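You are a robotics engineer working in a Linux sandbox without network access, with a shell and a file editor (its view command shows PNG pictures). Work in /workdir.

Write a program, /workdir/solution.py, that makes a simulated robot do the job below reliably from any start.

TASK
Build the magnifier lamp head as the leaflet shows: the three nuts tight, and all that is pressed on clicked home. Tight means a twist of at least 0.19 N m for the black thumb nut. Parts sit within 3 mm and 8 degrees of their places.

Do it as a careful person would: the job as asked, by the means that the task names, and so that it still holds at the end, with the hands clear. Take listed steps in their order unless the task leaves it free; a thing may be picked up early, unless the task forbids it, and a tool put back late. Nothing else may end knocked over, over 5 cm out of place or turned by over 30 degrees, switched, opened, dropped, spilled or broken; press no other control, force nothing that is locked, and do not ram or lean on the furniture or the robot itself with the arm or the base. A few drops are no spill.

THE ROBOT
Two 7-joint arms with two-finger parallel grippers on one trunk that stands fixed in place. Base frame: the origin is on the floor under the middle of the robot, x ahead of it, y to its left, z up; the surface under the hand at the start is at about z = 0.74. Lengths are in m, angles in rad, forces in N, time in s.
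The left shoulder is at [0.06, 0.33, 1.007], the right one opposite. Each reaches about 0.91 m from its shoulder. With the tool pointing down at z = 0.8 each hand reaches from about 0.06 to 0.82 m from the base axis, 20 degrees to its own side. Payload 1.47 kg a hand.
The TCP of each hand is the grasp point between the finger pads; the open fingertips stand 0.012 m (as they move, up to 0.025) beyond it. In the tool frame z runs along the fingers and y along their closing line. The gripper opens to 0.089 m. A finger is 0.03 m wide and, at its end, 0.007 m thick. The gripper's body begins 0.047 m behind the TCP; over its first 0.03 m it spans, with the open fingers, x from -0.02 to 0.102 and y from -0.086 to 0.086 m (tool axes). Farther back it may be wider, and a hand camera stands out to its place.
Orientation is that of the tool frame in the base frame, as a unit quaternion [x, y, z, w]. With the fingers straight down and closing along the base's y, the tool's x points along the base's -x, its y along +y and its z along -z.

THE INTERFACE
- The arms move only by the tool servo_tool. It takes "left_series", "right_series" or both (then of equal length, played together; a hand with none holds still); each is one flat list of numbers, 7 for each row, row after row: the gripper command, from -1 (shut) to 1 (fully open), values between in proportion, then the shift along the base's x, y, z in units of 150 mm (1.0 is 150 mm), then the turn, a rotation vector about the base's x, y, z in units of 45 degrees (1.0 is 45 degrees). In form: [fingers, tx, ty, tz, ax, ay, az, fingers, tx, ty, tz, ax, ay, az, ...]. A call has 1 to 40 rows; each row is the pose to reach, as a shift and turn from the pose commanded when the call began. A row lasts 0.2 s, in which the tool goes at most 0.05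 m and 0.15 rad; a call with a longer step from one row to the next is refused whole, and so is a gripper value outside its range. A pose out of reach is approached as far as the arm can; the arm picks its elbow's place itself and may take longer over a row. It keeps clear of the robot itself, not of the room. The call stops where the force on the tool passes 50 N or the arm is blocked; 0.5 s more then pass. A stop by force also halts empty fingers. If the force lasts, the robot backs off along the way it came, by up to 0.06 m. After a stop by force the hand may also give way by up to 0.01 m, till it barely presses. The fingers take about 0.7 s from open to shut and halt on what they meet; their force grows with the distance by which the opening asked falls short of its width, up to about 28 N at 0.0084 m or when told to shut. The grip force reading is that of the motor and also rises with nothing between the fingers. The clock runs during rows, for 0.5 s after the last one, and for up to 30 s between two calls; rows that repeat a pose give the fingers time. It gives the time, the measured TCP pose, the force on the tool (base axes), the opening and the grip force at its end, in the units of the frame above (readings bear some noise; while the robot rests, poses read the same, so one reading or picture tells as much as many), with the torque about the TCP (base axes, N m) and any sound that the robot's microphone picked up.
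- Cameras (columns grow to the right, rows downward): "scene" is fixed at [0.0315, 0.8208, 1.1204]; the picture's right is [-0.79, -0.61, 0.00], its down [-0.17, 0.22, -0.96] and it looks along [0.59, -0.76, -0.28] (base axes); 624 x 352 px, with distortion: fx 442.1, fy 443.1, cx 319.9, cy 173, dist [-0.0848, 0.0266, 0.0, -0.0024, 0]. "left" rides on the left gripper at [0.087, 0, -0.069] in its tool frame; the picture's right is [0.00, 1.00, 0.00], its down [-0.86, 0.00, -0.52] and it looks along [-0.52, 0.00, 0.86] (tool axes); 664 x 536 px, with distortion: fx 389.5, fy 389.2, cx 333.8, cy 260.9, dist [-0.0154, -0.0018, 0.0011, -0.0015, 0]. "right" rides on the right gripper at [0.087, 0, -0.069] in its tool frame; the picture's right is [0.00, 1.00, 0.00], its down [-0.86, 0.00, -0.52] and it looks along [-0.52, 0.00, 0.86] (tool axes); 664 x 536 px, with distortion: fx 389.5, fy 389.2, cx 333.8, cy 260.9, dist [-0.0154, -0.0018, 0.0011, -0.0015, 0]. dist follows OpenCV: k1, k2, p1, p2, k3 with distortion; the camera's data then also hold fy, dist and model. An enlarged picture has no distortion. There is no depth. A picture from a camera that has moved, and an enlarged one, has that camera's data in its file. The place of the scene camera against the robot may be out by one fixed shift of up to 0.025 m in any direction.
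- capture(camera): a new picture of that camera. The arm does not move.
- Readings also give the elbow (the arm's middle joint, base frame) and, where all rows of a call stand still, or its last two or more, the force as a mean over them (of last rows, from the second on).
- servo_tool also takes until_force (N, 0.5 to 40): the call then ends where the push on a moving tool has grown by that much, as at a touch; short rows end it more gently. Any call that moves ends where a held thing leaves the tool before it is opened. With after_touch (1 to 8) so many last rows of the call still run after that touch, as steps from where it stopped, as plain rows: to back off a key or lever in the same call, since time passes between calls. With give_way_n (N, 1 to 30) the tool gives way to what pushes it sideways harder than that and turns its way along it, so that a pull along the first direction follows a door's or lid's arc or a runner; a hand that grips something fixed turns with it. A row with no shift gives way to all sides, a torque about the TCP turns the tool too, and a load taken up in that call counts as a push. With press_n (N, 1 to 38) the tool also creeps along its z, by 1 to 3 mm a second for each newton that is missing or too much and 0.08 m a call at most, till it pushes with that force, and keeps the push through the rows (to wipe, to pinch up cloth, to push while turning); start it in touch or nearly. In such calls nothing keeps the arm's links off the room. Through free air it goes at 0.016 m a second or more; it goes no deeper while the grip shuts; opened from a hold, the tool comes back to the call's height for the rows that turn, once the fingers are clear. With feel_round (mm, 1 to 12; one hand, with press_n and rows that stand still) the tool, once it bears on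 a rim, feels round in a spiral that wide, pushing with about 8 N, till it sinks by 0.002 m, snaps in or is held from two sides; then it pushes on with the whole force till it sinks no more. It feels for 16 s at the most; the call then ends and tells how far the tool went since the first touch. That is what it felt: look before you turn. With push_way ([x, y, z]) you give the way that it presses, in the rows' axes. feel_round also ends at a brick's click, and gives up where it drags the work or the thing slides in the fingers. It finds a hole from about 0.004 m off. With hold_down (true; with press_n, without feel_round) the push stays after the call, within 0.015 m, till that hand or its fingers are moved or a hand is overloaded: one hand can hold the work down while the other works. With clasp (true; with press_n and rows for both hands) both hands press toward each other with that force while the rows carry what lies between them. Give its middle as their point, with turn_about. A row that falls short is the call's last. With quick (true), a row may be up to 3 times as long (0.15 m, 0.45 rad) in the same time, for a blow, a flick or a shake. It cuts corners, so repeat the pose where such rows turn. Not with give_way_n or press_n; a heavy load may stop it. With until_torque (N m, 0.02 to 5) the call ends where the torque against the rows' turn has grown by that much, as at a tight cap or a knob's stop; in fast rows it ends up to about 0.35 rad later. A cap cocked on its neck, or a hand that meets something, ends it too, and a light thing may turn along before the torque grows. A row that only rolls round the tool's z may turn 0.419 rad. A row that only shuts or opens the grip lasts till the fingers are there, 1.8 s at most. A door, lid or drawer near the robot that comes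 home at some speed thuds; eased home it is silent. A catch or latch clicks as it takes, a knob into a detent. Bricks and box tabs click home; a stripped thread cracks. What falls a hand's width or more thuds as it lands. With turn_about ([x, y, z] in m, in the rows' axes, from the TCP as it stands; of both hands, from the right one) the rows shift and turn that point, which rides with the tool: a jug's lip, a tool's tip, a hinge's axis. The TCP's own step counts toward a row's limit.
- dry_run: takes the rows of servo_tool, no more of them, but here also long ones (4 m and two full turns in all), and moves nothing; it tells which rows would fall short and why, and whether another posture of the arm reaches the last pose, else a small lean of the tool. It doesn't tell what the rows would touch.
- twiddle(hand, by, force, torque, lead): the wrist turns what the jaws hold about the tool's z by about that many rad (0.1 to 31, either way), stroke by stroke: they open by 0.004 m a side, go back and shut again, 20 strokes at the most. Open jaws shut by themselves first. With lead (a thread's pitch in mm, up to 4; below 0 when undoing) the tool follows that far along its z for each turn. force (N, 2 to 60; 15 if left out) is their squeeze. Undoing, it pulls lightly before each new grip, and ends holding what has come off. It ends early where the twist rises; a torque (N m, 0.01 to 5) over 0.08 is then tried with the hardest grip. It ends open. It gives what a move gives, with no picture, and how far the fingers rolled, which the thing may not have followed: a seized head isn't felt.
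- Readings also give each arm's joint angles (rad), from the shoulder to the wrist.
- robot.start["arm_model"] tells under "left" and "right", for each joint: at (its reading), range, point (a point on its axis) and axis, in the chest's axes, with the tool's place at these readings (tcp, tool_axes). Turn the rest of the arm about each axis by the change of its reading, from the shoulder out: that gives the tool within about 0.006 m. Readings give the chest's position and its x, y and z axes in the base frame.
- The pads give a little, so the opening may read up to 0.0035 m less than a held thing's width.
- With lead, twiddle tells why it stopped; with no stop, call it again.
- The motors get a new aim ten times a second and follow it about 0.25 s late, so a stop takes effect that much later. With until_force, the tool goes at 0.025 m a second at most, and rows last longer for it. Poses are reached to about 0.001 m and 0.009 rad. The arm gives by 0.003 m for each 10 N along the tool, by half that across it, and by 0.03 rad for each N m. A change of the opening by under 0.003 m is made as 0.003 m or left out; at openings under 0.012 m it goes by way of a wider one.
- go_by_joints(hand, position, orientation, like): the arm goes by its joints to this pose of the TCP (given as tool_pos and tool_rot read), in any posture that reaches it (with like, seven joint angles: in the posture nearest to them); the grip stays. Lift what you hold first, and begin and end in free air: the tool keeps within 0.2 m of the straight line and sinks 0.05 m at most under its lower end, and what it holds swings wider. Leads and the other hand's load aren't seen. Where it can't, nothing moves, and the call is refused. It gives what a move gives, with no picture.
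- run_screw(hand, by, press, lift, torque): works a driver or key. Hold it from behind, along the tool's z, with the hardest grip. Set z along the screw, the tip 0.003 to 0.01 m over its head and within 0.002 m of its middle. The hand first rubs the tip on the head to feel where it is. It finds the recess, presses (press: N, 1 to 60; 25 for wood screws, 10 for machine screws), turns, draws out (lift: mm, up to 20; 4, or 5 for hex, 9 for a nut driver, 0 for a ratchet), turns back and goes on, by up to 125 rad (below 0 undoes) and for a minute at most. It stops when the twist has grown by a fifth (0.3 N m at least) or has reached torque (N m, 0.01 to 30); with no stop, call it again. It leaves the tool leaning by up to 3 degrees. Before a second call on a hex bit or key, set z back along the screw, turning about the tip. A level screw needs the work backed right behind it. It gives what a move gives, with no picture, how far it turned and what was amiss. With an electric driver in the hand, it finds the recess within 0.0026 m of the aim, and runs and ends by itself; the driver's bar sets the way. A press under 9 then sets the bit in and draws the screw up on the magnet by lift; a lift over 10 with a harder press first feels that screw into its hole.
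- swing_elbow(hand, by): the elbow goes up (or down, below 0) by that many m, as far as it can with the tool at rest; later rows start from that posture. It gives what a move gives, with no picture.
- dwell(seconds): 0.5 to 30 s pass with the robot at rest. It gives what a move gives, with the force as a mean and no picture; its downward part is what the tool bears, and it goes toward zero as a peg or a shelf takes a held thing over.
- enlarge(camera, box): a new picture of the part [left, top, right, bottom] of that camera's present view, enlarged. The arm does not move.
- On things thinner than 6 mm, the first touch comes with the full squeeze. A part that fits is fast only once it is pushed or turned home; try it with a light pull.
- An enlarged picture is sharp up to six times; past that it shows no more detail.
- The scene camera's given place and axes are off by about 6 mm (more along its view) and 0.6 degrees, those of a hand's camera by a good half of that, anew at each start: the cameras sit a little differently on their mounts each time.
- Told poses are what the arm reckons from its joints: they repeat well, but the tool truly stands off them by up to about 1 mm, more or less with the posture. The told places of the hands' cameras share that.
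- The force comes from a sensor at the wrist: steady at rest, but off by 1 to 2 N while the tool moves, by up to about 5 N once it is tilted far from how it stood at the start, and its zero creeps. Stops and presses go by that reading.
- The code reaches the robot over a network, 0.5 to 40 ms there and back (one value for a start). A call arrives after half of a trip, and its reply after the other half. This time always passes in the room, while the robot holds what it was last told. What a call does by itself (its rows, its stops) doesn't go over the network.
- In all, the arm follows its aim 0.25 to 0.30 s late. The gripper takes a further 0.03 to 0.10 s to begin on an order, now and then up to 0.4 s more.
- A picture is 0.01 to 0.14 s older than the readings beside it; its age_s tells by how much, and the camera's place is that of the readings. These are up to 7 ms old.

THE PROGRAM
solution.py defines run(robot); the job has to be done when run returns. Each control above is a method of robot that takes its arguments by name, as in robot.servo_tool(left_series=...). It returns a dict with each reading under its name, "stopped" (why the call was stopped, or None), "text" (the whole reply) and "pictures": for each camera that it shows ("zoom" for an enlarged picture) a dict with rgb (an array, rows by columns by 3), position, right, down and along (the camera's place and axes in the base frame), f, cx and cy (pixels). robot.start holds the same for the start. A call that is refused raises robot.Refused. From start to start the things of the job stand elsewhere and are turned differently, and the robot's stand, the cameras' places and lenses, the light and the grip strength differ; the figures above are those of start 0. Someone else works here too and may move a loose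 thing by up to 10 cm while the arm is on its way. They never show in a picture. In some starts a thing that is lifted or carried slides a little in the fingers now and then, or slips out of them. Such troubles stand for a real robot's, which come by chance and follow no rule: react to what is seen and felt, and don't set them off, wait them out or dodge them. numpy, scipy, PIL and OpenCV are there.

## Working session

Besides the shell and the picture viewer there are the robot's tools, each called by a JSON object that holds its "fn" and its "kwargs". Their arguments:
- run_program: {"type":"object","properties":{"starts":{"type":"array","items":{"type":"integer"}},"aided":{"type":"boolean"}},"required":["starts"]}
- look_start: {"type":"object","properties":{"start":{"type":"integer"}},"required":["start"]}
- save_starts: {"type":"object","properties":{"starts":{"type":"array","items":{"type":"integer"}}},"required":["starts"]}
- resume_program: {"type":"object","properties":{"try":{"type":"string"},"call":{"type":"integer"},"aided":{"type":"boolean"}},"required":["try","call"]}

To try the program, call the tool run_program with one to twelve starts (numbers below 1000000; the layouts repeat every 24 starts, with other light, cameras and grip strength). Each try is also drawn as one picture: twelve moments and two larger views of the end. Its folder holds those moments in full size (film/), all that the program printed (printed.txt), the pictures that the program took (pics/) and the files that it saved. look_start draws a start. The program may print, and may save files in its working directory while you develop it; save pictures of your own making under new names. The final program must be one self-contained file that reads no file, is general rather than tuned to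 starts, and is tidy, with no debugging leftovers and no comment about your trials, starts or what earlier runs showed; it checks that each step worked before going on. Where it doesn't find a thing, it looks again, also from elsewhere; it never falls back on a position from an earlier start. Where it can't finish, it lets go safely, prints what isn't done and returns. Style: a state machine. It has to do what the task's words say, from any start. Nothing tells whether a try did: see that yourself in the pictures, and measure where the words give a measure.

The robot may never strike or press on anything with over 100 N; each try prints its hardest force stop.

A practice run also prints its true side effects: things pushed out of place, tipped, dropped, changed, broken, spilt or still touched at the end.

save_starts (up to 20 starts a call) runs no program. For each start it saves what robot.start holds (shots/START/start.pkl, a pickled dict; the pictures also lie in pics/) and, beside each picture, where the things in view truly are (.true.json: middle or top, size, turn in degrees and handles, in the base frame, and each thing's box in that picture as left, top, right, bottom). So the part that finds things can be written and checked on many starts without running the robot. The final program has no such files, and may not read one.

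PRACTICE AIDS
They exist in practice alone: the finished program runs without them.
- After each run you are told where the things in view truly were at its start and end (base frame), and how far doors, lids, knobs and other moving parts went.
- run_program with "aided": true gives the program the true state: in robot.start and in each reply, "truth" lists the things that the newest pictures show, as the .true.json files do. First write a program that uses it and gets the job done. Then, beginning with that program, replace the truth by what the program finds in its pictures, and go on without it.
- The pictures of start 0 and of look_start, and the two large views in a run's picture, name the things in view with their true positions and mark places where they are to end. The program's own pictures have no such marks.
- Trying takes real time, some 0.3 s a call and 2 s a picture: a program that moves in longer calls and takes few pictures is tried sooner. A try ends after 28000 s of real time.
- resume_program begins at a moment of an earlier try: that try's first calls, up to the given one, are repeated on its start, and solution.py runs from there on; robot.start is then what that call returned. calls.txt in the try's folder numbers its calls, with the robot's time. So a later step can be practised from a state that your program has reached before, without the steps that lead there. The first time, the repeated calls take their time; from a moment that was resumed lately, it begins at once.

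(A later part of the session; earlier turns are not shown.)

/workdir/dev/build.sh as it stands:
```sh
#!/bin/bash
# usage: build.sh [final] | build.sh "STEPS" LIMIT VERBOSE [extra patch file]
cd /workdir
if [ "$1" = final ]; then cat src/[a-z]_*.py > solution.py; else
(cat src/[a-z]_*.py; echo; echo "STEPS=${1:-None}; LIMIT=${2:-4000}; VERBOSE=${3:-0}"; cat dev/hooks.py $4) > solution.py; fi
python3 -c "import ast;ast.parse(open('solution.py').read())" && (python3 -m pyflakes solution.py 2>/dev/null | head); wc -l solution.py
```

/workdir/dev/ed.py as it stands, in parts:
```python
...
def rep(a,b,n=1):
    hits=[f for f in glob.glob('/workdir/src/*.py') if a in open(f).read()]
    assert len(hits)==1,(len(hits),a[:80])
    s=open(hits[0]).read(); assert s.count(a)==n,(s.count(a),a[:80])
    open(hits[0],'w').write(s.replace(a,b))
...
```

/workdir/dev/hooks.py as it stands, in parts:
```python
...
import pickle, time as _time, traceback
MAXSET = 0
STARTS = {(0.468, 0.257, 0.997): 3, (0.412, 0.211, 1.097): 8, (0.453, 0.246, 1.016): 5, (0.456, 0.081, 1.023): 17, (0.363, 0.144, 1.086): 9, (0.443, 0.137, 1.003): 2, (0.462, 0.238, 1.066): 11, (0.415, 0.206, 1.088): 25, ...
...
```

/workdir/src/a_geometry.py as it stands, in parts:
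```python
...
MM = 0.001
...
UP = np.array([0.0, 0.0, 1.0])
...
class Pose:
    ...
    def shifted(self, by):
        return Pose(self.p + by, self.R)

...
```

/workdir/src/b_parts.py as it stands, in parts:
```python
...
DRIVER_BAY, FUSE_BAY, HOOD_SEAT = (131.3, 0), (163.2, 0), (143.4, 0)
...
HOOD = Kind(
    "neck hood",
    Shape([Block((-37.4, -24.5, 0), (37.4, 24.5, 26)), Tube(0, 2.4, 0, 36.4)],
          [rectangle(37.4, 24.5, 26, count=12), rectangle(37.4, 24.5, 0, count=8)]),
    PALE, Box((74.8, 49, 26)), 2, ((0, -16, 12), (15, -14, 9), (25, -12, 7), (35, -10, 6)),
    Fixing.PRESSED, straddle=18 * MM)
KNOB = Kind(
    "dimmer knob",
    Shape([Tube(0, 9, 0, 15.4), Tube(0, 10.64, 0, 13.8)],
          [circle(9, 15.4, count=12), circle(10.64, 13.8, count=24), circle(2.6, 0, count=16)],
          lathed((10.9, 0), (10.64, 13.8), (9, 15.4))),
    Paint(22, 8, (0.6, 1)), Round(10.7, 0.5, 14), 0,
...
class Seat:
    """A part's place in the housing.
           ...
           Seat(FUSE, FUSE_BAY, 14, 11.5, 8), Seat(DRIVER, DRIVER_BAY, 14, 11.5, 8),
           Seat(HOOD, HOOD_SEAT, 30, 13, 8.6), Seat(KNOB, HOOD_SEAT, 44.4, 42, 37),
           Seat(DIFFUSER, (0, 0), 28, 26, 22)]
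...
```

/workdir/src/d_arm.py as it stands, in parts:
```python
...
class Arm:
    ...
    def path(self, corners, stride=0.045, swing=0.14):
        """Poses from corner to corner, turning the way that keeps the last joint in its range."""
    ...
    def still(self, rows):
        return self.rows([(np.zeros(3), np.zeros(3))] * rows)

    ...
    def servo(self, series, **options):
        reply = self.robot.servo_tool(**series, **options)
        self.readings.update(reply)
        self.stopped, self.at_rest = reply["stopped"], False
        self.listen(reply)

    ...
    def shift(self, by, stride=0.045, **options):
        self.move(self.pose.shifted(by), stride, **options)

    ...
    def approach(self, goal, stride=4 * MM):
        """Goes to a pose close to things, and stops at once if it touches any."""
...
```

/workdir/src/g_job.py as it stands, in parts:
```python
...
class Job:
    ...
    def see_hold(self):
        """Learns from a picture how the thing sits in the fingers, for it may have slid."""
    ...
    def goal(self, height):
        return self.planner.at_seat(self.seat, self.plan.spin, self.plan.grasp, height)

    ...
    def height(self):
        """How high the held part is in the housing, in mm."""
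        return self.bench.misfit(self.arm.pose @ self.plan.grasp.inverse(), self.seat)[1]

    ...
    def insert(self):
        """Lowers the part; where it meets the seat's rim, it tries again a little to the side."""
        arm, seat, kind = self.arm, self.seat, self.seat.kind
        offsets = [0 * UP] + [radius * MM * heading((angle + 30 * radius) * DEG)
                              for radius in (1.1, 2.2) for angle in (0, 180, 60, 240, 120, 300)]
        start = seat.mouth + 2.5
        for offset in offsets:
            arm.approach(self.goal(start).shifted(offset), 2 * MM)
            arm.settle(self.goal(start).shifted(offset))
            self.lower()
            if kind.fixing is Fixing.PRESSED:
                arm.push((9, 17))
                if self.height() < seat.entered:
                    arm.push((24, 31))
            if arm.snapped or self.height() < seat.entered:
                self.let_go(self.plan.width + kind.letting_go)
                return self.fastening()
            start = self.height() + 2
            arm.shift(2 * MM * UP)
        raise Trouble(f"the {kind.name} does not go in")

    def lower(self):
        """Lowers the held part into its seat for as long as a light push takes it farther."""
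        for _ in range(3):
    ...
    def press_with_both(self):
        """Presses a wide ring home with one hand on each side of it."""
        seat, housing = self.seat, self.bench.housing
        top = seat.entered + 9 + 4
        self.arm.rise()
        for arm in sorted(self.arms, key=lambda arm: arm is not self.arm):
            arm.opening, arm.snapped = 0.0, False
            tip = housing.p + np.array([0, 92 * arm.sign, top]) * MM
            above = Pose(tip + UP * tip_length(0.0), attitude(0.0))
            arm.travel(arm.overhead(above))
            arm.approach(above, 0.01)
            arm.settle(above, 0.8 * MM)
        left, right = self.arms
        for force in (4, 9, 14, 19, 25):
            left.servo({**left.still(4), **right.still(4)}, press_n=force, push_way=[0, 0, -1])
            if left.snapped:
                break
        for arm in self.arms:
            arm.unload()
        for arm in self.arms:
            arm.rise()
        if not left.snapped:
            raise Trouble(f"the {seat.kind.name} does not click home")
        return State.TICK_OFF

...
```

```bash
cd /workdir && cat dev/ed.py && cat dev/lg.sh && python3 - <<'E'
import sys; sys.path.insert(0,'dev')
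from ed import *
rep('src/b_parts.py', "Seat(HOOD, HOOD_SEAT, 30, 13, 8.6), Seat(KNOB, HOOD_SEAT, 44.4, 42, 37)", "Seat(HOOD, HOOD_SEAT, 30, 15, 8.6), Seat(KNOB, HOOD_SEAT, 44.4, 42, 36)")
rep('src/g_job.py', """        for offset in offsets:
            arm.approach(self.goal(start).shifted(offset), 2 * MM)
""", """        for attempt, offset in enumerate(offsets):
            if attempt % 3 == 1:
                self.see_hold()
            arm.approach(self.goal(start).shifted(offset), 2 * MM)
""")
rep('src/g_job.py', """            left.servo({**left.still(4), **right.still(4)}, press_n=force, push_way=[0, 0, -1])
""", """            left.servo({**left.still(4), **right.still(4)}, press_n=force,
                       push_way=(-UP - 0.135 * (left.outward + right.outward)).tolist())
""")
E
sed -i 's/^MAXSET = 0/MAXSET = 4/' dev/hooks.py; ls; ls -d try* run* 2>/dev/null | tail -3
```

```text
import glob
def rep(a,b,n=1):
    hits=[f for f in glob.glob('/workdir/src/*.py') if a in open(f).read()]
    assert len(hits)==1,(len(hits),a[:80])
    s=open(hits[0]).read(); assert s.count(a)==n,(s.count(a),a[:80])
    open(hits[0],'w').write(s.replace(a,b))
def between(a,b,new):
    hits=[f for f in glob.glob('/workdir/src/*.py') if a in open(f).read()]
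    assert len(hits)==1,(len(hits),a[:80])
    s=open(hits[0]).read(); assert s.count(a)==1,a
    i=s.index(a); j=s.index(b,i+1) if b else len(s)
    open(hits[0],'w').write(s[:i]+new+s[j:])
#!/bin/bash
# lg.sh run from to
awk -v a=${2:-0} -v b=${3:-99999} '$1>=a && $1<=b' /workdir/runs/$1/log.txt | grep -v "CHOOSE\|DRAW_NEAR\|DECIDE\|RECOVER\|CALIBRATE\|TICK_OFF\|fit pick\|fit recognise\|stopped in row.*TOUCH" | sed 's/np.float64//g; s/array//g; s/  */ /g; s/elbow/e/' | cut -c1-${4:-190}
dev
lib0.py
lib1.py
mont.py
pics
runs
shots
solution.py
src
start0
runsTraceback (most recent call last):
  File "<stdin>", line 3, in <module>
  File "/workdir/dev/ed.py", line 4, in rep
    assert len(hits)==1,(len(hits),a[:80])
           ^^^^^^^^^^^^
AssertionError: (0, 'src/b_parts.py')
```

```bash
cd /workdir && python3 - <<'E'
import sys; sys.path.insert(0,'dev')
from ed import *
rep("Seat(HOOD, HOOD_SEAT, 30, 13, 8.6), Seat(KNOB, HOOD_SEAT, 44.4, 42, 37)", "Seat(HOOD, HOOD_SEAT, 30, 15, 8.6), Seat(KNOB, HOOD_SEAT, 44.4, 42, 36)")
rep("        for offset in offsets:\n", "        for attempt, offset in enumerate(offsets):\n")
rep("""            start = self.height() + 2
            arm.shift(2 * MM * UP)
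""", """            arm.shift(2 * MM * UP)
            if attempt % 3 == 1:
                self.see_hold()
            start = self.height()
""")
rep("""            left.servo({**left.still(4), **right.still(4)}, press_n=force, push_way=[0, 0, -1])
""", """            left.servo({**left.still(4), **right.still(4)}, press_n=force,
                       push_way=(-UP - 0.135 * (left.outward + right.outward)).tolist())
""")
E
dev/build.sh None 9000 0; ls runs | tail -5
```

```text
2361 solution.py
027_start4
028_start0
028_start2
028_start4
028_start6
```

{"fn": "run_program", "kwargs": {"starts": [0,1,2,3,4,5,9,11], "aided": true}}

```text
start 0: the program ran to its end; ended at 3187 s after 2531 calls; force stops 0; side effects: none; picture: runs/029_start0/film.png
truly, at the start (base frame, m): cushion ring middle [0.712, -0.314, 0.754], turned -44.0 degrees; magnifier lens middle [0.526, -0.309, 0.757], turned 35.0 degrees; clamp ring middle [0.741, -0.133, 0.756], turned -90.0 degrees; black thumb nut middle [0.473, 0.191, 0.752], turned 92.0 degrees; black thumb nut middle [0.467, -0.019, 0.747], turned 45.0 degrees; black thumb nut middle [0.567, -0.191, 0.757], turned -98.0 degrees; yellow bulb unit middle [0.539, 0.197, 0.759], turned -90.0 degrees; yellow bulb unit middle [0.626, 0.469, 0.749], turned -40.0 degrees; yellow bulb unit middle [0.502, 0.287, 0.759], turned 111.0 degrees; purple bulb unit middle [0.489, 0.345, 0.759], turned -44.0 degrees; purple bulb unit middle [0.509, 0.425, 0.759], turned 92.0 degrees; purple bulb unit middle [0.552, 0.475, 0.749], turned -154.0 degrees; lamp driver middle [0.612, -0.116, 0.76], turned 119.0 degrees; red plug-in fuse middle [0.669, -0.23, 0.755], turned -161.0 degrees; neck hood middle [0.769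, 0.137, 0.768], turned -90.0 degrees; dimmer knob middle [0.769, -0.021, 0.758], turned -90.0 degrees
truly, at the end (base frame, m): magnifier lens middle [0.603, 0.059, 0.774], turned 67.0 degrees; clamp ring middle [0.613, 0.059, 0.788], turned -90.0 degrees; black thumb nut middle [0.573, 0.112, 0.792], turned -75.0 degrees; black thumb nut middle [0.663, 0.059, 0.792], turned 29.0 degrees; black thumb nut middle [0.572, 0.008, 0.792], turned -91.0 degrees; yellow bulb unit middle [0.53, 0.102, 0.767], turned -96.0 degrees; yellow bulb unit middle [0.602, -0.025, 0.767], turned -45.0 degrees; yellow bulb unit middle [0.676, 0.101, 0.767], turned 99.0 degrees; purple bulb unit middle [0.675, 0.017, 0.767], turned -78.0 degrees; purple bulb unit middle [0.603, 0.143, 0.767], turned 58.0 degrees; purple bulb unit middle [0.529, 0.018, 0.767], turned 154.0 degrees; lamp driver middle [0.734, 0.058, 0.769], turned 90.0 degrees; neck hood middle [0.746, 0.058, 0.777], turned -91.0 degrees; dimmer knob middle [0.746, 0.058, 0.794], turned -87.0 degrees; diffuser ring middle [0.65, 0.203, 0.777], turned 162.0 degrees; blue plug middle [0.58, -0.539, 0.746], turned 90.0 degrees
PICK: the right hand did not get where it was sent
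INSERT: the clamp ring does not go in
INSPECT: the thumb nut is not where it was
SET_DOWN: the wrist would come too near the bench
ALIGN: the fingers hold 0.0 mm, not the diffuser ring
CHOOSE: no diffuser ring is in sight
CHOOSE: no diffuser ring is in sight
CHOOSE: no diffuser ring is in sight
CHOOSE: no diffuser ring is in sight
open 1 slack 0
time 3186.7 calls 2531 views 341

start 1: the program ran to its end; ended at 2565 s after 2043 calls; force stops 0; side effects: none; picture: runs/029_start1/film.png
truly, at the start (base frame, m): cushion ring middle [0.789, -0.276, 0.754], turned -128.0 degrees; magnifier lens middle [0.636, -0.3, 0.757], turned -66.0 degrees; clamp ring middle [0.741, -0.133, 0.756], turned -90.0 degrees; black thumb nut middle [0.541, -0.093, 0.757], turned 5.0 degrees; black thumb nut middle [0.476, 0.037, 0.749], turned 29.0 degrees; black thumb nut middle [0.63, -0.188, 0.757], turned 158.0 degrees; yellow bulb unit middle [0.564, 0.212, 0.759], turned -55.0 degrees; yellow bulb unit middle [0.488, 0.293, 0.759], turned -17.0 degrees; yellow bulb unit middle [0.522, 0.344, 0.759], turned -173.0 degrees; purple bulb unit middle [0.565, 0.258, 0.759], turned 56.0 degrees; purple bulb unit middle [0.496, 0.422, 0.759], turned -84.0 degrees; purple bulb unit middle [0.472, 0.343, 0.749], turned -66.0 degrees; lamp driver middle [0.63, -0.093, 0.76], turned -118.0 degrees; red plug-in fuse middle [0.548, -0.252, 0.755], turned -62.0 degrees; neck hood middle [0.769, 0.137, 0.768], turned -90.0 degrees; dimmer knob middle [0.769, -0.021, 0.758], turned -90.0 degrees
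truly, at the end (base frame, m): cushion ring middle [0.601, 0.06, 0.762], turned -85.0 degrees; magnifier lens middle [0.601, 0.06, 0.774], turned -38.0 degrees; clamp ring middle [0.611, 0.06, 0.788], turned -91.0 degrees; black thumb nut middle [0.571, 0.009, 0.792], turned -11.0 degrees; black thumb nut middle [0.662, 0.059, 0.792], turned 21.0 degrees; black thumb nut middle [0.573, 0.113, 0.792], turned -179.0 degrees; yellow bulb unit middle [0.6, -0.024, 0.768], turned -54.0 degrees; yellow bulb unit middle [0.675, 0.1, 0.767], turned -25.0 degrees; yellow bulb unit middle [0.53, 0.104, 0.767], turned 164.0 degrees; purple bulb unit middle [0.604, 0.144, 0.767], turned 75.0 degrees; purple bulb unit middle [0.528, 0.02, 0.767], turned -132.0 degrees; purple bulb unit middle [0.674, 0.016, 0.767], turned -92.0 degrees; lamp driver middle [0.733, 0.057, 0.769], turned -91.0 degrees; neck hood middle [0.745, 0.057, 0.777], turned -91.0 degrees; dimmer knob middle [0.745, 0.057, 0.794], turned -90.0 degrees; diffuser ring middle [0.602, 0.06, 0.782], turned -121.0 degrees
open 0 slack 0
time 2564.9 calls 2043 views 230

start 2: the program ran to its end; ended at 3119 s after 2498 calls; force stops 0; side effects: none; picture: runs/029_start2/film.png
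truly, at the start (base frame, m): cushion ring middle [0.746, -0.273, 0.754], turned -90.0 degrees; magnifier lens middle [0.601, -0.279, 0.757], turned 58.0 degrees; clamp ring middle [0.741, -0.133, 0.756], turned -90.0 degrees; black thumb nut middle [0.471, -0.248, 0.752], turned -90.0 degrees; black thumb nut middle [0.531, -0.143, 0.757], turned -90.0 degrees; black thumb nut middle [0.502, -0.185, 0.757], turned -54.0 degrees; yellow bulb unit middle [0.567, 0.191, 0.759], turned -72.0 degrees; yellow bulb unit middle [0.495, 0.474, 0.749], turned 31.0 degrees; yellow bulb unit middle [0.468, 0.436, 0.749], turned 89.0 degrees; purple bulb unit middle [0.466, 0.089, 0.749], turned 167.0 degrees; purple bulb unit middle [0.537, 0.467, 0.749], turned 92.0 degrees; purple bulb unit middle [0.521, 0.388, 0.759], turned 19.0 degrees; lamp driver middle [0.828, -0.268, 0.756], turned 121.0 degrees; red plug-in fuse middle [0.498, -0.301, 0.755], turned 154.0 degrees; neck hood middle [0.769, 0.137, 0.768], turned -90.0 degrees; dimmer knob middle [0.769, -0.021, 0.758], turned -90.0 degrees
truly, at the end (base frame, m): cushion ring middle [0.606, 0.059, 0.762], turned -57.0 degrees; magnifier lens middle [0.606, 0.059, 0.774], turned 87.0 degrees; clamp ring middle [0.616, 0.059, 0.788], turned -90.0 degrees; black thumb nut middle [0.576, 0.111, 0.792], turned 42.0 degrees; black thumb nut middle [0.577, 0.007, 0.792], turned -92.0 degrees; black thumb nut middle [0.666, 0.059, 0.792], turned -42.0 degrees; yellow bulb unit middle [0.607, -0.025, 0.767], turned -85.0 degrees; yellow bulb unit middle [0.534, 0.101, 0.767], turned -81.0 degrees; yellow bulb unit middle [0.679, 0.101, 0.767], turned -34.0 degrees; purple bulb unit middle [0.534, 0.017, 0.767], turned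 168.0 degrees; purple bulb unit middle [0.606, 0.143, 0.767], turned 58.0 degrees; purple bulb unit middle [0.679, 0.017, 0.767], turned -20.0 degrees; lamp driver middle [0.737, 0.059, 0.769], turned 90.0 degrees; neck hood middle [0.749, 0.059, 0.777], turned -90.0 degrees; dimmer knob middle [0.749, 0.059, 0.794], turned -86.0 degrees; diffuser ring middle [0.606, 0.059, 0.782], turned 130.0 degrees
PICK: something is in the way of the right hand
ALIGN: the fuse has moved in the fingers
open 0 slack 0
time 3119.5 calls 2498 views 289

start 3: the program ran to its end; ended at 2421 s after 1960 calls; force stops 0; side effects: none; picture: runs/029_start3/film.png
truly, at the start (base frame, m): cushion ring middle [0.785, -0.181, 0.754], turned 164.0 degrees; magnifier lens middle [0.621, -0.173, 0.757], turned -90.0 degrees; clamp ring middle [0.741, -0.033, 0.756], turned -90.0 degrees; black thumb nut middle [0.503, 0.025, 0.757], turned 44.0 degrees; black thumb nut middle [0.531, -0.043, 0.757], turned -90.0 degrees; black thumb nut middle [0.504, -0.104, 0.757], turned -65.0 degrees; yellow bulb unit middle [0.648, 0.307, 0.759], turned -165.0 degrees; yellow bulb unit middle [0.505, 0.402, 0.759], turned -180.0 degrees; yellow bulb unit middle [0.466, 0.391, 0.749], turned -95.0 degrees; purple bulb unit middle [0.496, 0.519, 0.759], turned -160.0 degrees; purple bulb unit middle [0.539, 0.473, 0.759], turned -27.0 degrees; purple bulb unit middle [0.49, 0.582, 0.749], turned 8.0 degrees; lamp driver middle [0.594, 0.021, 0.76], turned 30.0 degrees; red plug-in fuse middle [0.606, -0.068, 0.759], turned -90.0 degrees; neck hood middle [0.769, 0.237, 0.768], turned -90.0 degrees; dimmer knob middle [0.645, -0.034, 0.758], turned -127.0 degrees
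truly, at the end (base frame, m): cushion ring middle [0.602, 0.156, 0.762], turned -94.0 degrees; magnifier lens middle [0.603, 0.156, 0.774], turned -62.0 degrees; clamp ring middle [0.614, 0.156, 0.788], turned -91.0 degrees; black thumb nut middle [0.663, 0.156, 0.792], turned 29.0 degrees; black thumb nut middle [0.572, 0.105, 0.792], turned -94.0 degrees; black thumb nut middle [0.573, 0.209, 0.792], turned -46.0 degrees; yellow bulb unit middle [0.602, 0.072, 0.767], turned -169.0 degrees; yellow bulb unit middle [0.676, 0.198, 0.767], turned 175.0 degrees; yellow bulb unit middle [0.531, 0.199, 0.767], turned -120.0 degrees; purple bulb unit middle [0.53, 0.115, 0.767], turned 155.0 degrees; purple bulb unit middle [0.604, 0.24, 0.767], turned -39.0 degrees; purple bulb unit middle [0.675, 0.114, 0.767], turned -24.0 degrees; lamp driver middle [0.734, 0.155, 0.769], turned 90.0 degrees; red plug-in fuse middle [0.766, 0.155, 0.768], turned -91.0 degrees; neck hood middle [0.746, 0.155, 0.777], turned -91.0 degrees; dimmer knob middle [0.746, 0.155, 0.794], turned -107.0 degrees
open 0 slack 0
time 2421.0 calls 1960 views 238

start 4: the program ran to its end; ended at 2683 s after 2088 calls; force stops 0; side effects: none; picture: runs/029_start4/film.png
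truly, at the start (base frame, m): cushion ring middle [0.74, -0.235, 0.754], turned 90.0 degrees; magnifier lens middle [0.621, -0.223, 0.757], turned -90.0 degrees; clamp ring middle [0.741, -0.083, 0.756], turned -90.0 degrees; black thumb nut middle [0.561, -0.04, 0.757], turned -86.0 degrees; black thumb nut middle [0.569, -0.305, 0.749], turned 17.0 degrees; black thumb nut middle [0.606, -0.126, 0.757], turned -21.0 degrees; yellow bulb unit middle [0.539, 0.247, 0.759], turned -90.0 degrees; yellow bulb unit middle [0.647, 0.504, 0.759], turned -136.0 degrees; yellow bulb unit middle [0.488, 0.237, 0.759], turned 155.0 degrees; purple bulb unit middle [0.473, 0.334, 0.749], turned 47.0 degrees; purple bulb unit middle [0.496, 0.463, 0.759], turned -162.0 degrees; purple bulb unit middle [0.489, 0.375, 0.759], turned -97.0 degrees; lamp driver middle [0.466, -0.096, 0.75], turned 80.0 degrees; red plug-in fuse middle [0.537, -0.099, 0.755], turned -1.0 degrees; neck hood middle [0.769, 0.187, 0.768], turned -90.0 degrees; dimmer knob middle [0.474, 0.099, 0.752], turned -12.0 degrees
truly, at the end (base frame, m): cushion ring middle [0.602, 0.105, 0.763], turned 136.0 degrees; magnifier lens middle [0.602, 0.105, 0.775], turned -60.0 degrees; clamp ring middle [0.613, 0.105, 0.788], turned -90.0 degrees; black thumb nut middle [0.663, 0.105, 0.791], turned 122.0 degrees; black thumb nut middle [0.572, 0.156, 0.793], turned 123.0 degrees; black thumb nut middle [0.573, 0.053, 0.792], turned 57.0 degrees; yellow bulb unit middle [0.604, 0.021, 0.767], turned -82.0 degrees; yellow bulb unit middle [0.53, 0.146, 0.768], turned -171.0 degrees; yellow bulb unit middle [0.675, 0.148, 0.767], turned 156.0 degrees; purple bulb unit middle [0.531, 0.062, 0.767], turned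 9.0 degrees; purple bulb unit middle [0.602, 0.189, 0.767], turned 165.0 degrees; purple bulb unit middle [0.676, 0.064, 0.767], turned -113.0 degrees; lamp driver middle [0.734, 0.106, 0.769], turned 91.0 degrees; red plug-in fuse middle [0.766, 0.107, 0.768], turned -88.0 degrees; neck hood middle [0.746, 0.106, 0.777], turned -90.0 degrees; dimmer knob middle [0.746, 0.106, 0.794], turned 16.0 degrees
open 0 slack 0
time 2682.7 calls 2088 views 251

start 5: the program ran to its end; ended at 1322 s after 1046 calls; force stops 0; side effects: none; picture: runs/029_start5/film.png
truly, at the start (base frame, m): cushion ring middle [0.779, -0.214, 0.754], turned 13.0 degrees; magnifier lens middle [0.574, -0.128, 0.757], turned -2.0 degrees; clamp ring middle [0.721, -0.026, 0.756], turned -84.0 degrees; black thumb nut middle [0.514, 0.015, 0.757], turned -42.0 degrees; black thumb nut middle [0.531, -0.043, 0.757], turned -90.0 degrees; black thumb nut middle [0.497, -0.144, 0.757], turned -119.0 degrees; yellow bulb unit middle [0.562, 0.286, 0.759], turned 75.0 degrees; yellow bulb unit middle [0.561, 0.476, 0.759], turned 129.0 degrees; yellow bulb unit middle [0.617, 0.573, 0.749], turned -126.0 degrees; purple bulb unit middle [0.537, 0.427, 0.759], turned -73.0 degrees; purple bulb unit middle [0.51, 0.473, 0.759], turned -156.0 degrees; lamp driver middle [0.622, 0.002, 0.76], turned -168.0 degrees; red plug-in fuse middle [0.686, -0.137, 0.755], turned -82.0 degrees; neck hood middle [0.769, 0.237, 0.768], turned -90.0 degrees; dimmer knob middle [0.769, 0.079, 0.758], turned -90.0 degrees; diffuser ring middle [0.696, 0.419, 0.759], turned -90.0 degrees
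truly, at the end (base frame, m): cushion ring middle [0.605, 0.157, 0.762], turned 32.0 degrees; magnifier lens middle [0.606, 0.157, 0.774], turned 42.0 degrees; clamp ring middle [0.615, 0.157, 0.788], turned -90.0 degrees; black thumb nut middle [0.575, 0.21, 0.793], turned -148.0 degrees; black thumb nut middle [0.609, -0.051, 0.757], turned -88.0 degrees; black thumb nut middle [0.665, 0.158, 0.792], turned 19.0 degrees; yellow bulb unit middle [0.562, 0.286, 0.759], turned 75.0 degrees; yellow bulb unit middle [0.561, 0.476, 0.759], turned 129.0 degrees; yellow bulb unit middle [0.617, 0.573, 0.749], turned -126.0 degrees; purple bulb unit middle [0.537, 0.427, 0.759], turned -73.0 degrees; purple bulb unit middle [0.487, 0.573, 0.749], turned 75.0 degrees; purple bulb unit middle [0.51, 0.473, 0.759], turned -156.0 degrees; lamp driver middle [0.622, 0.002, 0.76], turned -168.0 degrees; red plug-in fuse middle [0.686, -0.137, 0.755], turned -82.0 degrees; neck hood middle [0.769, 0.237, 0.768], turned -90.0 degrees; dimmer knob middle [0.769, 0.079, 0.758], turned -90.0 degrees
INSPECT: the thumb nut is not where it was
INSPECT: the thumb nut is not where it was
INSPECT: the thumb nut is not where it was
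INSPECT: the thumb nut is not where it was
INSPECT: the thumb nut is not where it was
open 12 slack 9
time 1321.8 calls 1046 views 164

start 9: the program ran to its end; ended at 2992 s after 2307 calls; force stops 0; side effects: none; picture: runs/029_start9/film.png
truly, at the start (base frame, m): cushion ring middle [0.783, -0.354, 0.754], turned 173.0 degrees; magnifier lens middle [0.671, -0.323, 0.757], turned -90.0 degrees; clamp ring middle [0.81, -0.182, 0.756], turned 93.0 degrees; black thumb nut middle [0.64, -0.403, 0.749], turned -18.0 degrees; black thumb nut middle [0.551, -0.155, 0.757], turned 20.0 degrees; black thumb nut middle [0.589, -0.307, 0.757], turned 87.0 degrees; yellow bulb unit middle [0.653, 0.138, 0.759], turned -89.0 degrees; yellow bulb unit middle [0.514, 0.302, 0.749], turned -92.0 degrees; yellow bulb unit middle [0.575, 0.217, 0.759], turned 7.0 degrees; purple bulb unit middle [0.552, 0.337, 0.759], turned 15.0 degrees; purple bulb unit middle [0.52, 0.041, 0.749], turned -61.0 degrees; purple bulb unit middle [0.538, 0.419, 0.749], turned 59.0 degrees; lamp driver middle [0.696, -0.15, 0.76], turned -85.0 degrees; red plug-in fuse middle [0.719, -0.207, 0.755], turned 122.0 degrees; neck hood middle [0.819, 0.087, 0.768], turned -90.0 degrees; dimmer knob middle [0.819, -0.071, 0.758], turned -90.0 degrees
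truly, at the end (base frame, m): cushion ring middle [0.632, 0.031, 0.762], turned -160.0 degrees; magnifier lens middle [0.633, 0.032, 0.774], turned -63.0 degrees; clamp ring middle [0.628, 0.023, 0.788], turned 150.0 degrees; black thumb nut middle [0.603, -0.02, 0.792], turned 55.0 degrees; black thumb nut middle [0.693, 0.032, 0.792], turned 22.0 degrees; black thumb nut middle [0.602, 0.083, 0.792], turned 82.0 degrees; yellow bulb unit middle [0.633, -0.052, 0.767], turned 124.0 degrees; yellow bulb unit middle [0.705, 0.074, 0.767], turned 42.0 degrees; yellow bulb unit middle [0.56, 0.073, 0.767], turned -10.0 degrees; purple bulb unit middle [0.56, -0.011, 0.767], turned -8.0 degrees; purple bulb unit middle [0.632, 0.116, 0.767], turned 28.0 degrees; purple bulb unit middle [0.706, -0.01, 0.767], turned 8.0 degrees; lamp driver middle [0.764, 0.033, 0.769], turned -89.0 degrees; red plug-in fuse middle [0.796, 0.033, 0.768], turned 91.0 degrees; neck hood middle [0.82, 0.087, 0.768], turned -90.0 degrees; dimmer knob middle [0.82, -0.071, 0.758], turned -90.0 degrees
DECIDE: no hand can take the neck hood
DECIDE: no hand can take the neck hood
INSPECT: the neck hood is not where it was
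DECIDE: no hand can take the neck hood
DECIDE: no hand can take the neck hood
open 3 slack 0
time 2992.4 calls 2307 views 281

start 11: the program ran to its end; ended at 3279 s after 2527 calls; force stops 0; side effects: none; picture: runs/029_start11/film.png
truly, at the start (base frame, m): cushion ring middle [0.545, -0.349, 0.754], turned 144.0 degrees; magnifier lens middle [0.73, -0.312, 0.757], turned -9.0 degrees; clamp ring middle [0.791, -0.183, 0.756], turned -90.0 degrees; black thumb nut middle [0.597, 0.197, 0.757], turned 28.0 degrees; black thumb nut middle [0.522, 0.052, 0.747], turned 52.0 degrees; black thumb nut middle [0.563, -0.254, 0.757], turned 82.0 degrees; yellow bulb unit middle [0.681, 0.159, 0.759], turned 114.0 degrees; yellow bulb unit middle [0.576, 0.417, 0.749], turned 94.0 degrees; yellow bulb unit middle [0.542, 0.302, 0.759], turned 154.0 degrees; purple bulb unit middle [0.517, 0.42, 0.749], turned -84.0 degrees; purple bulb unit middle [0.518, 0.135, 0.749], turned 115.0 degrees; purple bulb unit middle [0.664, 0.209, 0.759], turned 129.0 degrees; lamp driver middle [0.519, -0.147, 0.755], turned -56.0 degrees; red plug-in fuse middle [0.686, -0.237, 0.755], turned -142.0 degrees; neck hood middle [0.819, 0.087, 0.768], turned -90.0 degrees; dimmer knob middle [0.701, -0.182, 0.758], turned -5.0 degrees
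truly, at the end (base frame, m): cushion ring middle [0.631, -0.02, 0.762], turned 173.0 degrees; magnifier lens middle [0.631, -0.021, 0.774], turned 17.0 degrees; clamp ring middle [0.642, -0.021, 0.789], turned -93.0 degrees; black thumb nut middle [0.604, 0.032, 0.792], turned 14.0 degrees; black thumb nut middle [0.599, -0.071, 0.793], turned 88.0 degrees; black thumb nut middle [0.691, -0.024, 0.793], turned 153.0 degrees; yellow bulb unit middle [0.561, 0.025, 0.767], turned 92.0 degrees; yellow bulb unit middle [0.627, -0.105, 0.767], turned 95.0 degrees; yellow bulb unit middle [0.706, 0.018, 0.768], turned 135.0 degrees; purple bulb unit middle [0.702, -0.066, 0.767], turned -143.0 degrees; purple bulb unit middle [0.557, -0.059, 0.767], turned -21.0 degrees; purple bulb unit middle [0.635, 0.063, 0.767], turned 106.0 degrees; neck hood middle [0.774, -0.028, 0.777], turned -93.0 degrees; dimmer knob middle [0.774, -0.028, 0.794], turned 8.0 degrees; diffuser ring middle [0.631, -0.021, 0.782], turned -119.0 degrees
ALIGN: the purple bulb unit sits badly in the fingers
ALIGN: the purple bulb unit sits badly in the fingers
ALIGN: the purple bulb unit sits badly in the fingers
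INSPECT: the left hand did not get where it was sent
open 0 slack 0
time 3279.2 calls 2527 views 327
```

```bash
cd /workdir; ls runs/029_start1; ls runs/029_start1/film; grep -n "TIGHTEN" runs/029_start1/log.txt | head -20; awk '/TIGHTEN/{f=1} /INSPECT yellow/{f=0} f' runs/029_start1/log.txt | grep -v "fit refit\|CHOOSE" | sed 's/  */ /g' | cut -c1-170 | head -90
```

```text
calls.txt
film
film.png
log.txt
pics
printed.txt
solution.py
views.pkl
00_0s.png
01_49s.png
02_145s.png
03_224s.png
04_424s.png
05_647s.png
06_884s.png
07_1089s.png
08_1488s.png
09_1828s.png
10_2366s.png
11_2565s.png
285: 1337.4 TIGHTEN yellow bulb unit #1046 r tw 101/116 elbow 1.21
292: 1374.1 TIGHTEN yellow bulb unit #1069 l tw 29/28 elbow 1.17
301: 1424.0 TIGHTEN yellow bulb unit #1099 l tw -61/-68 elbow 1.26
312: 1484.7 TIGHTEN yellow bulb unit #1136 r tw 46/57 elbow 1.22
318: 1506.8 TIGHTEN yellow bulb unit #1152 l tw 51/44 elbow 1.17
325: 1532.4 TIGHTEN yellow bulb unit #1170 l tw -2/-12 elbow 1.26
331: 1554.6 TIGHTEN yellow bulb unit #1184 r tw -11/-1 elbow 1.22
337: 1576.8 TIGHTEN yellow bulb unit #1200 l tw 54/44 elbow 1.17
344: 1594.7 TIGHTEN yellow bulb unit #1216 l tw -12/-13 elbow 1.26
 1337.4 TIGHTEN yellow bulb unit #1046 r tw 101/116 elbow 1.21
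 1363.5 stroke 64.0 [670.8 53.2 816.5] [ 0.4 -0.4 -0.1] -0.03 [ 0.7 1.5 -0.2] -0.01 0.0244 
 1368.5 #1067 l {'until_torque': 0.11} [672.2 59. 815.7] F [0.1, 1.1, -0.1] Tz -0.1 gap 0.0249 stopped in row 8 (left hand): the torque grew by the amount asked; the comm
 1371.9 stroke 27.5 [672.2 59. 815.7] [-2.1 1.7 0.6] -0.01 [ 0.1 1.1 -0.1] -0.1 0.0249 STOP
 1374.1 TIGHTEN yellow bulb unit #1069 l tw 29/28 elbow 1.17
 1390.6 stroke 64.2 [574.2 121.2 816.9] [ 0.3 0.4 -0.1] 0.0 [-0.9 -1.5 -0.2] 0.0 0.0249 
 1399.5 stroke 63.7 [573.9 121.5 816.7] [-1.3 -1.9 -0.1] -0.02 [-2.7 -1.9 0.3] -0.01 0.0244 
 1409.5 stroke 63.6 [574. 121.5 817. ] [-0.6 -0.5 0. ] -0.03 [-1.9 -1.8 -0.4] 0.01 0.0235 
 1414.8 #1097 l {'until_torque': 0.11} [573.7 121.9 816.9] F [-2.4, -0.5, 0.4] Tz -0.11 gap 0.0244 stopped in row 16 (left hand): the torque grew by the amount asked; the
 1421.9 stroke 61.2 [573.7 121.9 816.9] [-1.1 -1.4 0. ] -0.04 [-2.4 -0.5 0.4] -0.11 0.0244 STOP
 1424.0 TIGHTEN yellow bulb unit #1099 l tw -61/-68 elbow 1.26
 1431.2 swing right [0.2539, -0.2629, 1.2221] -16 None
 1447.6 stroke 63.8 [563.8 4.6 815.5] [-1.5 0.4 -0.3] 0.02 [ 2.2 -2.1 -0.3] -0.03 0.0241 
 1456.7 stroke 63.7 [563.2 4.3 817.2] [ 1.2 0. -0.3] -0.02 [ 1.7 -0.5 -0.1] 0.0 0.0241 
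 1466.1 stroke 64.5 [562.7 4.4 815.6] [-2.4 -0.7 0.3] 0.0 [ 0.1 -0.8 -0.4] -0.02 0.0249 
 1476.3 stroke 63.8 [562.9 4.1 816.1] [ 0. -0.2 -0.2] -0.01 [ 1.4 -2. -0.4] 0.04 0.0249 
 1481.8 #1134 r {'until_torque': 0.11} [571.5 -0.9 816.4] F [-0.2, 0.3, -0.2] Tz -0.07 gap 0.0244 stopped in row 2 (right hand): the torque grew by the amount asked; the 
 1482.6 stroke 0.5 [571.5 -0.9 816.4] [-1.9 -1.5 0.6] -0.03 [-0.2 0.3 -0.2] -0.07 0.0244 STOP
 1484.7 TIGHTEN yellow bulb unit #1136 r tw 46/57 elbow 1.22
 1503.0 #1150 l {'until_torque': 0.26} [672.5 61.7 816.5] F [0.1, 0.0, -0.1] Tz -0.22 gap 0.0241 stopped in row 4 (left hand): the torque grew by the amount asked; the co
 1504.7 stroke 11.2 [672.5 61.7 816.5] [-1.3 0.5 0.8] 0.03 [ 0.1 0. -0.1] -0.22 0.0241 STOP
 1506.8 TIGHTEN yellow bulb unit #1152 l tw 51/44 elbow 1.17
 1524.1 stroke 64.0 [574.1 122.3 817.2] [-0.5 -0.3 -0.1] -0.02 [-2.7 0.2 0.6] 0.13 0.0241 
 1529.2 #1168 l {'until_torque': 0.26} [565.6 117.5 816.8] F [0.6, 0.2, -0.1] Tz -0.12 gap 0.0244 stopped in row 3 (left hand): the torque grew by the amount asked; the c
 1530.3 stroke 5.7 [565.6 117.5 816.8] [-0.6 0.7 0.4] 0.03 [ 0.6 0.2 -0.1] -0.12 0.0244 STOP
 1532.4 TIGHTEN yellow bulb unit #1170 l tw -2/-12 elbow 1.26
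 1547.2 #1182 r {'until_torque': 0.26} [563.1 3.8 815.8] F [0.4, -1.3, 0.8] Tz -0.25 gap 0.0235 stopped in row 16 (right hand): the torque grew by the amount asked; the c
 1552.5 stroke 58.7 [563.1 3.8 815.8] [ 0.3 0. -0.4] -0.02 [ 0.4 -1.3 0.8] -0.25 0.0235 STOP
 1554.6 TIGHTEN yellow bulb unit #1184 r tw -11/-1 elbow 1.22
 1572.9 #1198 l {'until_torque': 0.26} [671.5 61.9 816.5] F [0.3, -0.2, -0.1] Tz -0.26 gap 0.0235 stopped in row 4 (left hand): the torque grew by the amount asked; the c
 1574.4 stroke 10.2 [671.5 61.9 816.5] [-0.3 0.5 0.1] -0.05 [ 0.3 -0.2 -0.1] -0.26 0.0235 STOP
 1576.8 TIGHTEN yellow bulb unit #1200 l tw 54/44 elbow 1.17
 1579.5 swing left [0.2081, 0.2761, 1.2591] -37 None
 1591.5 #1214 l {'until_torque': 0.26} [565.4 117.9 816.3] F [-0.8, 0.0, -0.1] Tz -0.25 gap 0.0235 stopped in row 3 (left hand): the torque grew by the amount asked; the 
 1592.6 stroke 6.6 [565.4 117.9 816.3] [-1. -0.7 0.5] 0.0 [-0.8 0. -0.1] -0.25 0.0235 STOP
 1594.7 TIGHTEN yellow bulb unit #1216 l tw -12/-13 elbow 1.26
 1612.7 #1230 r {'until_torque': 0.26} [566.3 0.8 816.5] F [0.3, -0.4, 0.2] Tz -0.24 gap 0.0235 stopped in row 9 (right hand): the torque grew by the amount asked; the co
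 1615.4 stroke 30.6 [566.3 0.8 816.5] [-1.7 -1.4 1.2] 0.09 [ 0.3 -0.4 0.2] -0.24 0.0235 STOP
```

View /workdir/runs/029_start1/film.png

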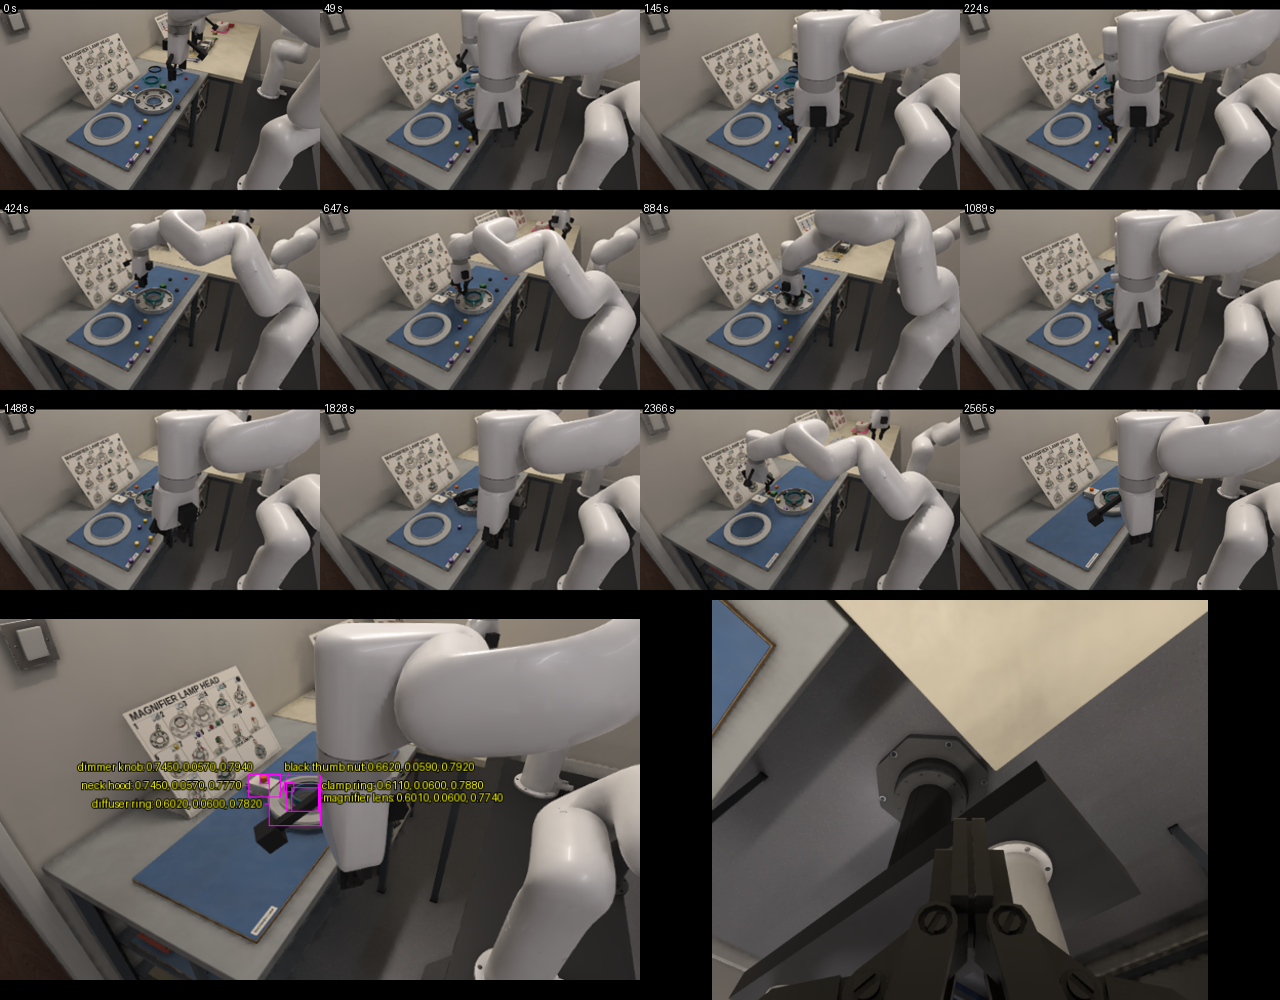

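```bash
cd /workdir && grep -ho "heard.*" runs/029_*/log.txt | cut -c1-60 | sed 's/[0-9.]* s/N s/' | sort | uniq -c | sort -rn | head; python3 - <<'E'
import re,glob
for d in sorted(glob.glob('runs/029_*')):
    out=[];f=False
    for l in open(d+'/log.txt'):
        w=l.split()
        if len(w)<2: continue
        if w[1].isupper():
            f = w[1]=='TIGHTEN'
            if f: out.append('|')
        if f and w[1]=='stroke':
            m=re.findall(r'\] (-?[\d.]+) ',l)
            out.append(f"{float(w[2]):.0f}:{float(m[-1])*100:.0f}{'S' if 'STOP' in l else ''}")
    print(d[-7:],' '.join(out))
E
```

```text
     75 heard:N snap
      2 heard:N snap | stopped in row 4 (right hand): the arm was blo
      1 heard:N snap | stopped in row 4 (left hand): the arm was bloc
_start0 | 64:-3 64:2 4:-11S | 64:3 18:-9S | 64:2 64:0 64:1 27:-6S | 8:-16S | 32:-21S | 38:-19S | 3:-19S | 13:-13S | 3:-23S
_start1 | 64:-1 28:-10S | 64:0 64:-1 64:1 61:-11S | 64:-3 64:0 64:-2 64:4 0:-7S | 11:-22S | 64:13 6:-12S | 59:-25S | 10:-26S | 7:-25S | 31:-24S
start11 | 1:-28S | 64:6 4:-2S | 64:4 14:-5S | 2:-28S | 64:8 64:9 64:11 1:-4S | 64:5 64:7 50:-9S | 23:-24S | 5:-4S | 2:-13S
_start2 | 33:-7S | 64:0 64:0 64:-5 64:3 64:-2 64:-1 42:-14S | 1:-14S | 31:-14S | 13:-14S | 4:-22S | 4:-6S | 3:-25S | 5:-22S
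_start3 | 9:-5S | 64:-2 64:4 19:-9S | 64:3 27:-6S | 4:-17S | 43:-17S | 39:-17S | 3:-18S | 18:-20S | 5:-18S
_start4 | 64:3 64:3 64:3 64:7 52:-2S | 64:7 64:5 64:5 11:0S | 64:1 64:1 64:6 64:4 64:5 10:-3S | 12:-3S | 24:-10S | 64:7 35:-3S | 9:-4S | 3:-6S | 11:-3S
_start5 
_start9 | 64:5 64:-1 64:5 24:-11S | 0:-14S | 16:-2S | 32:-21S | 1:-9S | 40:-8S | 14:0S | 2:-7S | 2:-19S
```

```bash
cd /workdir && for s in 0 1 2 3 4 5 9 11; do echo == $s; grep -h "TROUBLE\|JOINTS\|REFUSED" runs/029_start$s/log.txt | cut -c1-120; grep -h "DONE" runs/029_start$s/log.txt | sed 's/.*DONE \([a-z]*\).*TRUE \[ *\([-0-9.]*\) *\([-0-9.]*\) *\([-0-9.]*\) *\] \(T[0-9.]*\).*/\1 \4 \5;/' | tr '\n' ' '; echo; done
```

```text
== 0
  286.0 TROUBLE the right hand did not get where it was sent
  536.6 TROUBLE the clamp ring does not go in
  694.1 TROUBLE the thumb nut is not where it was
 2545.1 TROUBLE the wrist would come too near the bench
 2937.3    JOINTS left None
 2948.1 TROUBLE the fingers hold 0.0 mm, not the diffuser ring
 3007.2 TROUBLE no diffuser ring is in sight
 3065.6 TROUBLE no diffuser ring is in sight
 3124.3 TROUBLE no diffuser ring is in sight
 3182.0 TROUBLE no diffuser ring is in sight
yellow 767. T0; yellow 767. T1; yellow 767. T0; purple 767. T0; purple 767. T0; purple 767. T0; fuse 768. T0; lamp 769. T0; neck 777. T0; dimmer 794. T0; 
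== 1
yellow 767. T0; yellow 767. T0; yellow 768. T2; purple 767. T0; purple 767. T0; purple 767. T0; fuse 768. T0; lamp 769. T0; neck 777. T0; dimmer 794. T0;  2558.1   DONE diffuser ring [602.1  59.8 781.3] TRUE none 
== 2
  702.6 TROUBLE something is in the way of the right hand
 2638.9 TROUBLE the fuse has moved in the fingers
yellow 767. T0; yellow 767. T0; yellow 767. T0; purple 767. T0; purple 767. T0; purple 767. T0; fuse 768. T0; lamp 769. T0; neck 777. T0; dimmer 794. T0;  3113.0   DONE diffuser ring [607.3  58.9 781.3] TRUE none 
== 3
yellow 767. T0; yellow 767. T1; yellow 767. T1; purple 767. T0; purple 767. T0; purple 767. T0; fuse 768. T0; lamp 769. T0; neck 777. T0; dimmer 794. T0;  2413.3   DONE diffuser ring [603.4 156.4 781.3] TRUE none 
== 4
yellow 767. T0; yellow 768. T1; yellow 767. T0; purple 767. T0; purple 767. T0; purple 767. T0; fuse 768. T0; lamp 769. T0; neck 777. T0; dimmer 794. T0;  2676.0   DONE diffuser ring [603.1 105.  781.3] TRUE none 
== 5
 1029.8 TROUBLE the thumb nut is not where it was
 1098.3 TROUBLE the thumb nut is not where it was
 1163.5 TROUBLE the thumb nut is not where it was
 1245.8 TROUBLE the thumb nut is not where it was
 1317.6 TROUBLE the thumb nut is not where it was

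== 9
 1146.0    JOINTS right None
 2724.2 TROUBLE no hand can take the neck hood
 2786.1 TROUBLE no hand can take the neck hood
 2854.5 TROUBLE the neck hood is not where it was
 2918.8 TROUBLE no hand can take the neck hood
 2987.6 TROUBLE no hand can take the neck hood
yellow 767. T0; yellow 767. T0; yellow 767. T0; purple 767. T0; purple 767. T0; purple 767. T0; fuse 768. T0; lamp 769. T0; 
== 11
 2034.3 TROUBLE the purple bulb unit sits badly in the fingers
 2213.4 TROUBLE the purple bulb unit sits badly in the fingers
 2328.5 TROUBLE the purple bulb unit sits badly in the fingers
 2960.4    JOINTS left None
 2974.7 TROUBLE the left hand did not get where it was sent
yellow 768. T1; yellow 767. T0; yellow 767. T0; purple 767. T0; purple 767. T0; purple 767. T0; fuse 768. T0; lamp 769. T0; neck 777. T0; dimmer 794. T0;  3272.6   DONE diffuser ring [630.3 -20.5 781.3] TRUE none 
```

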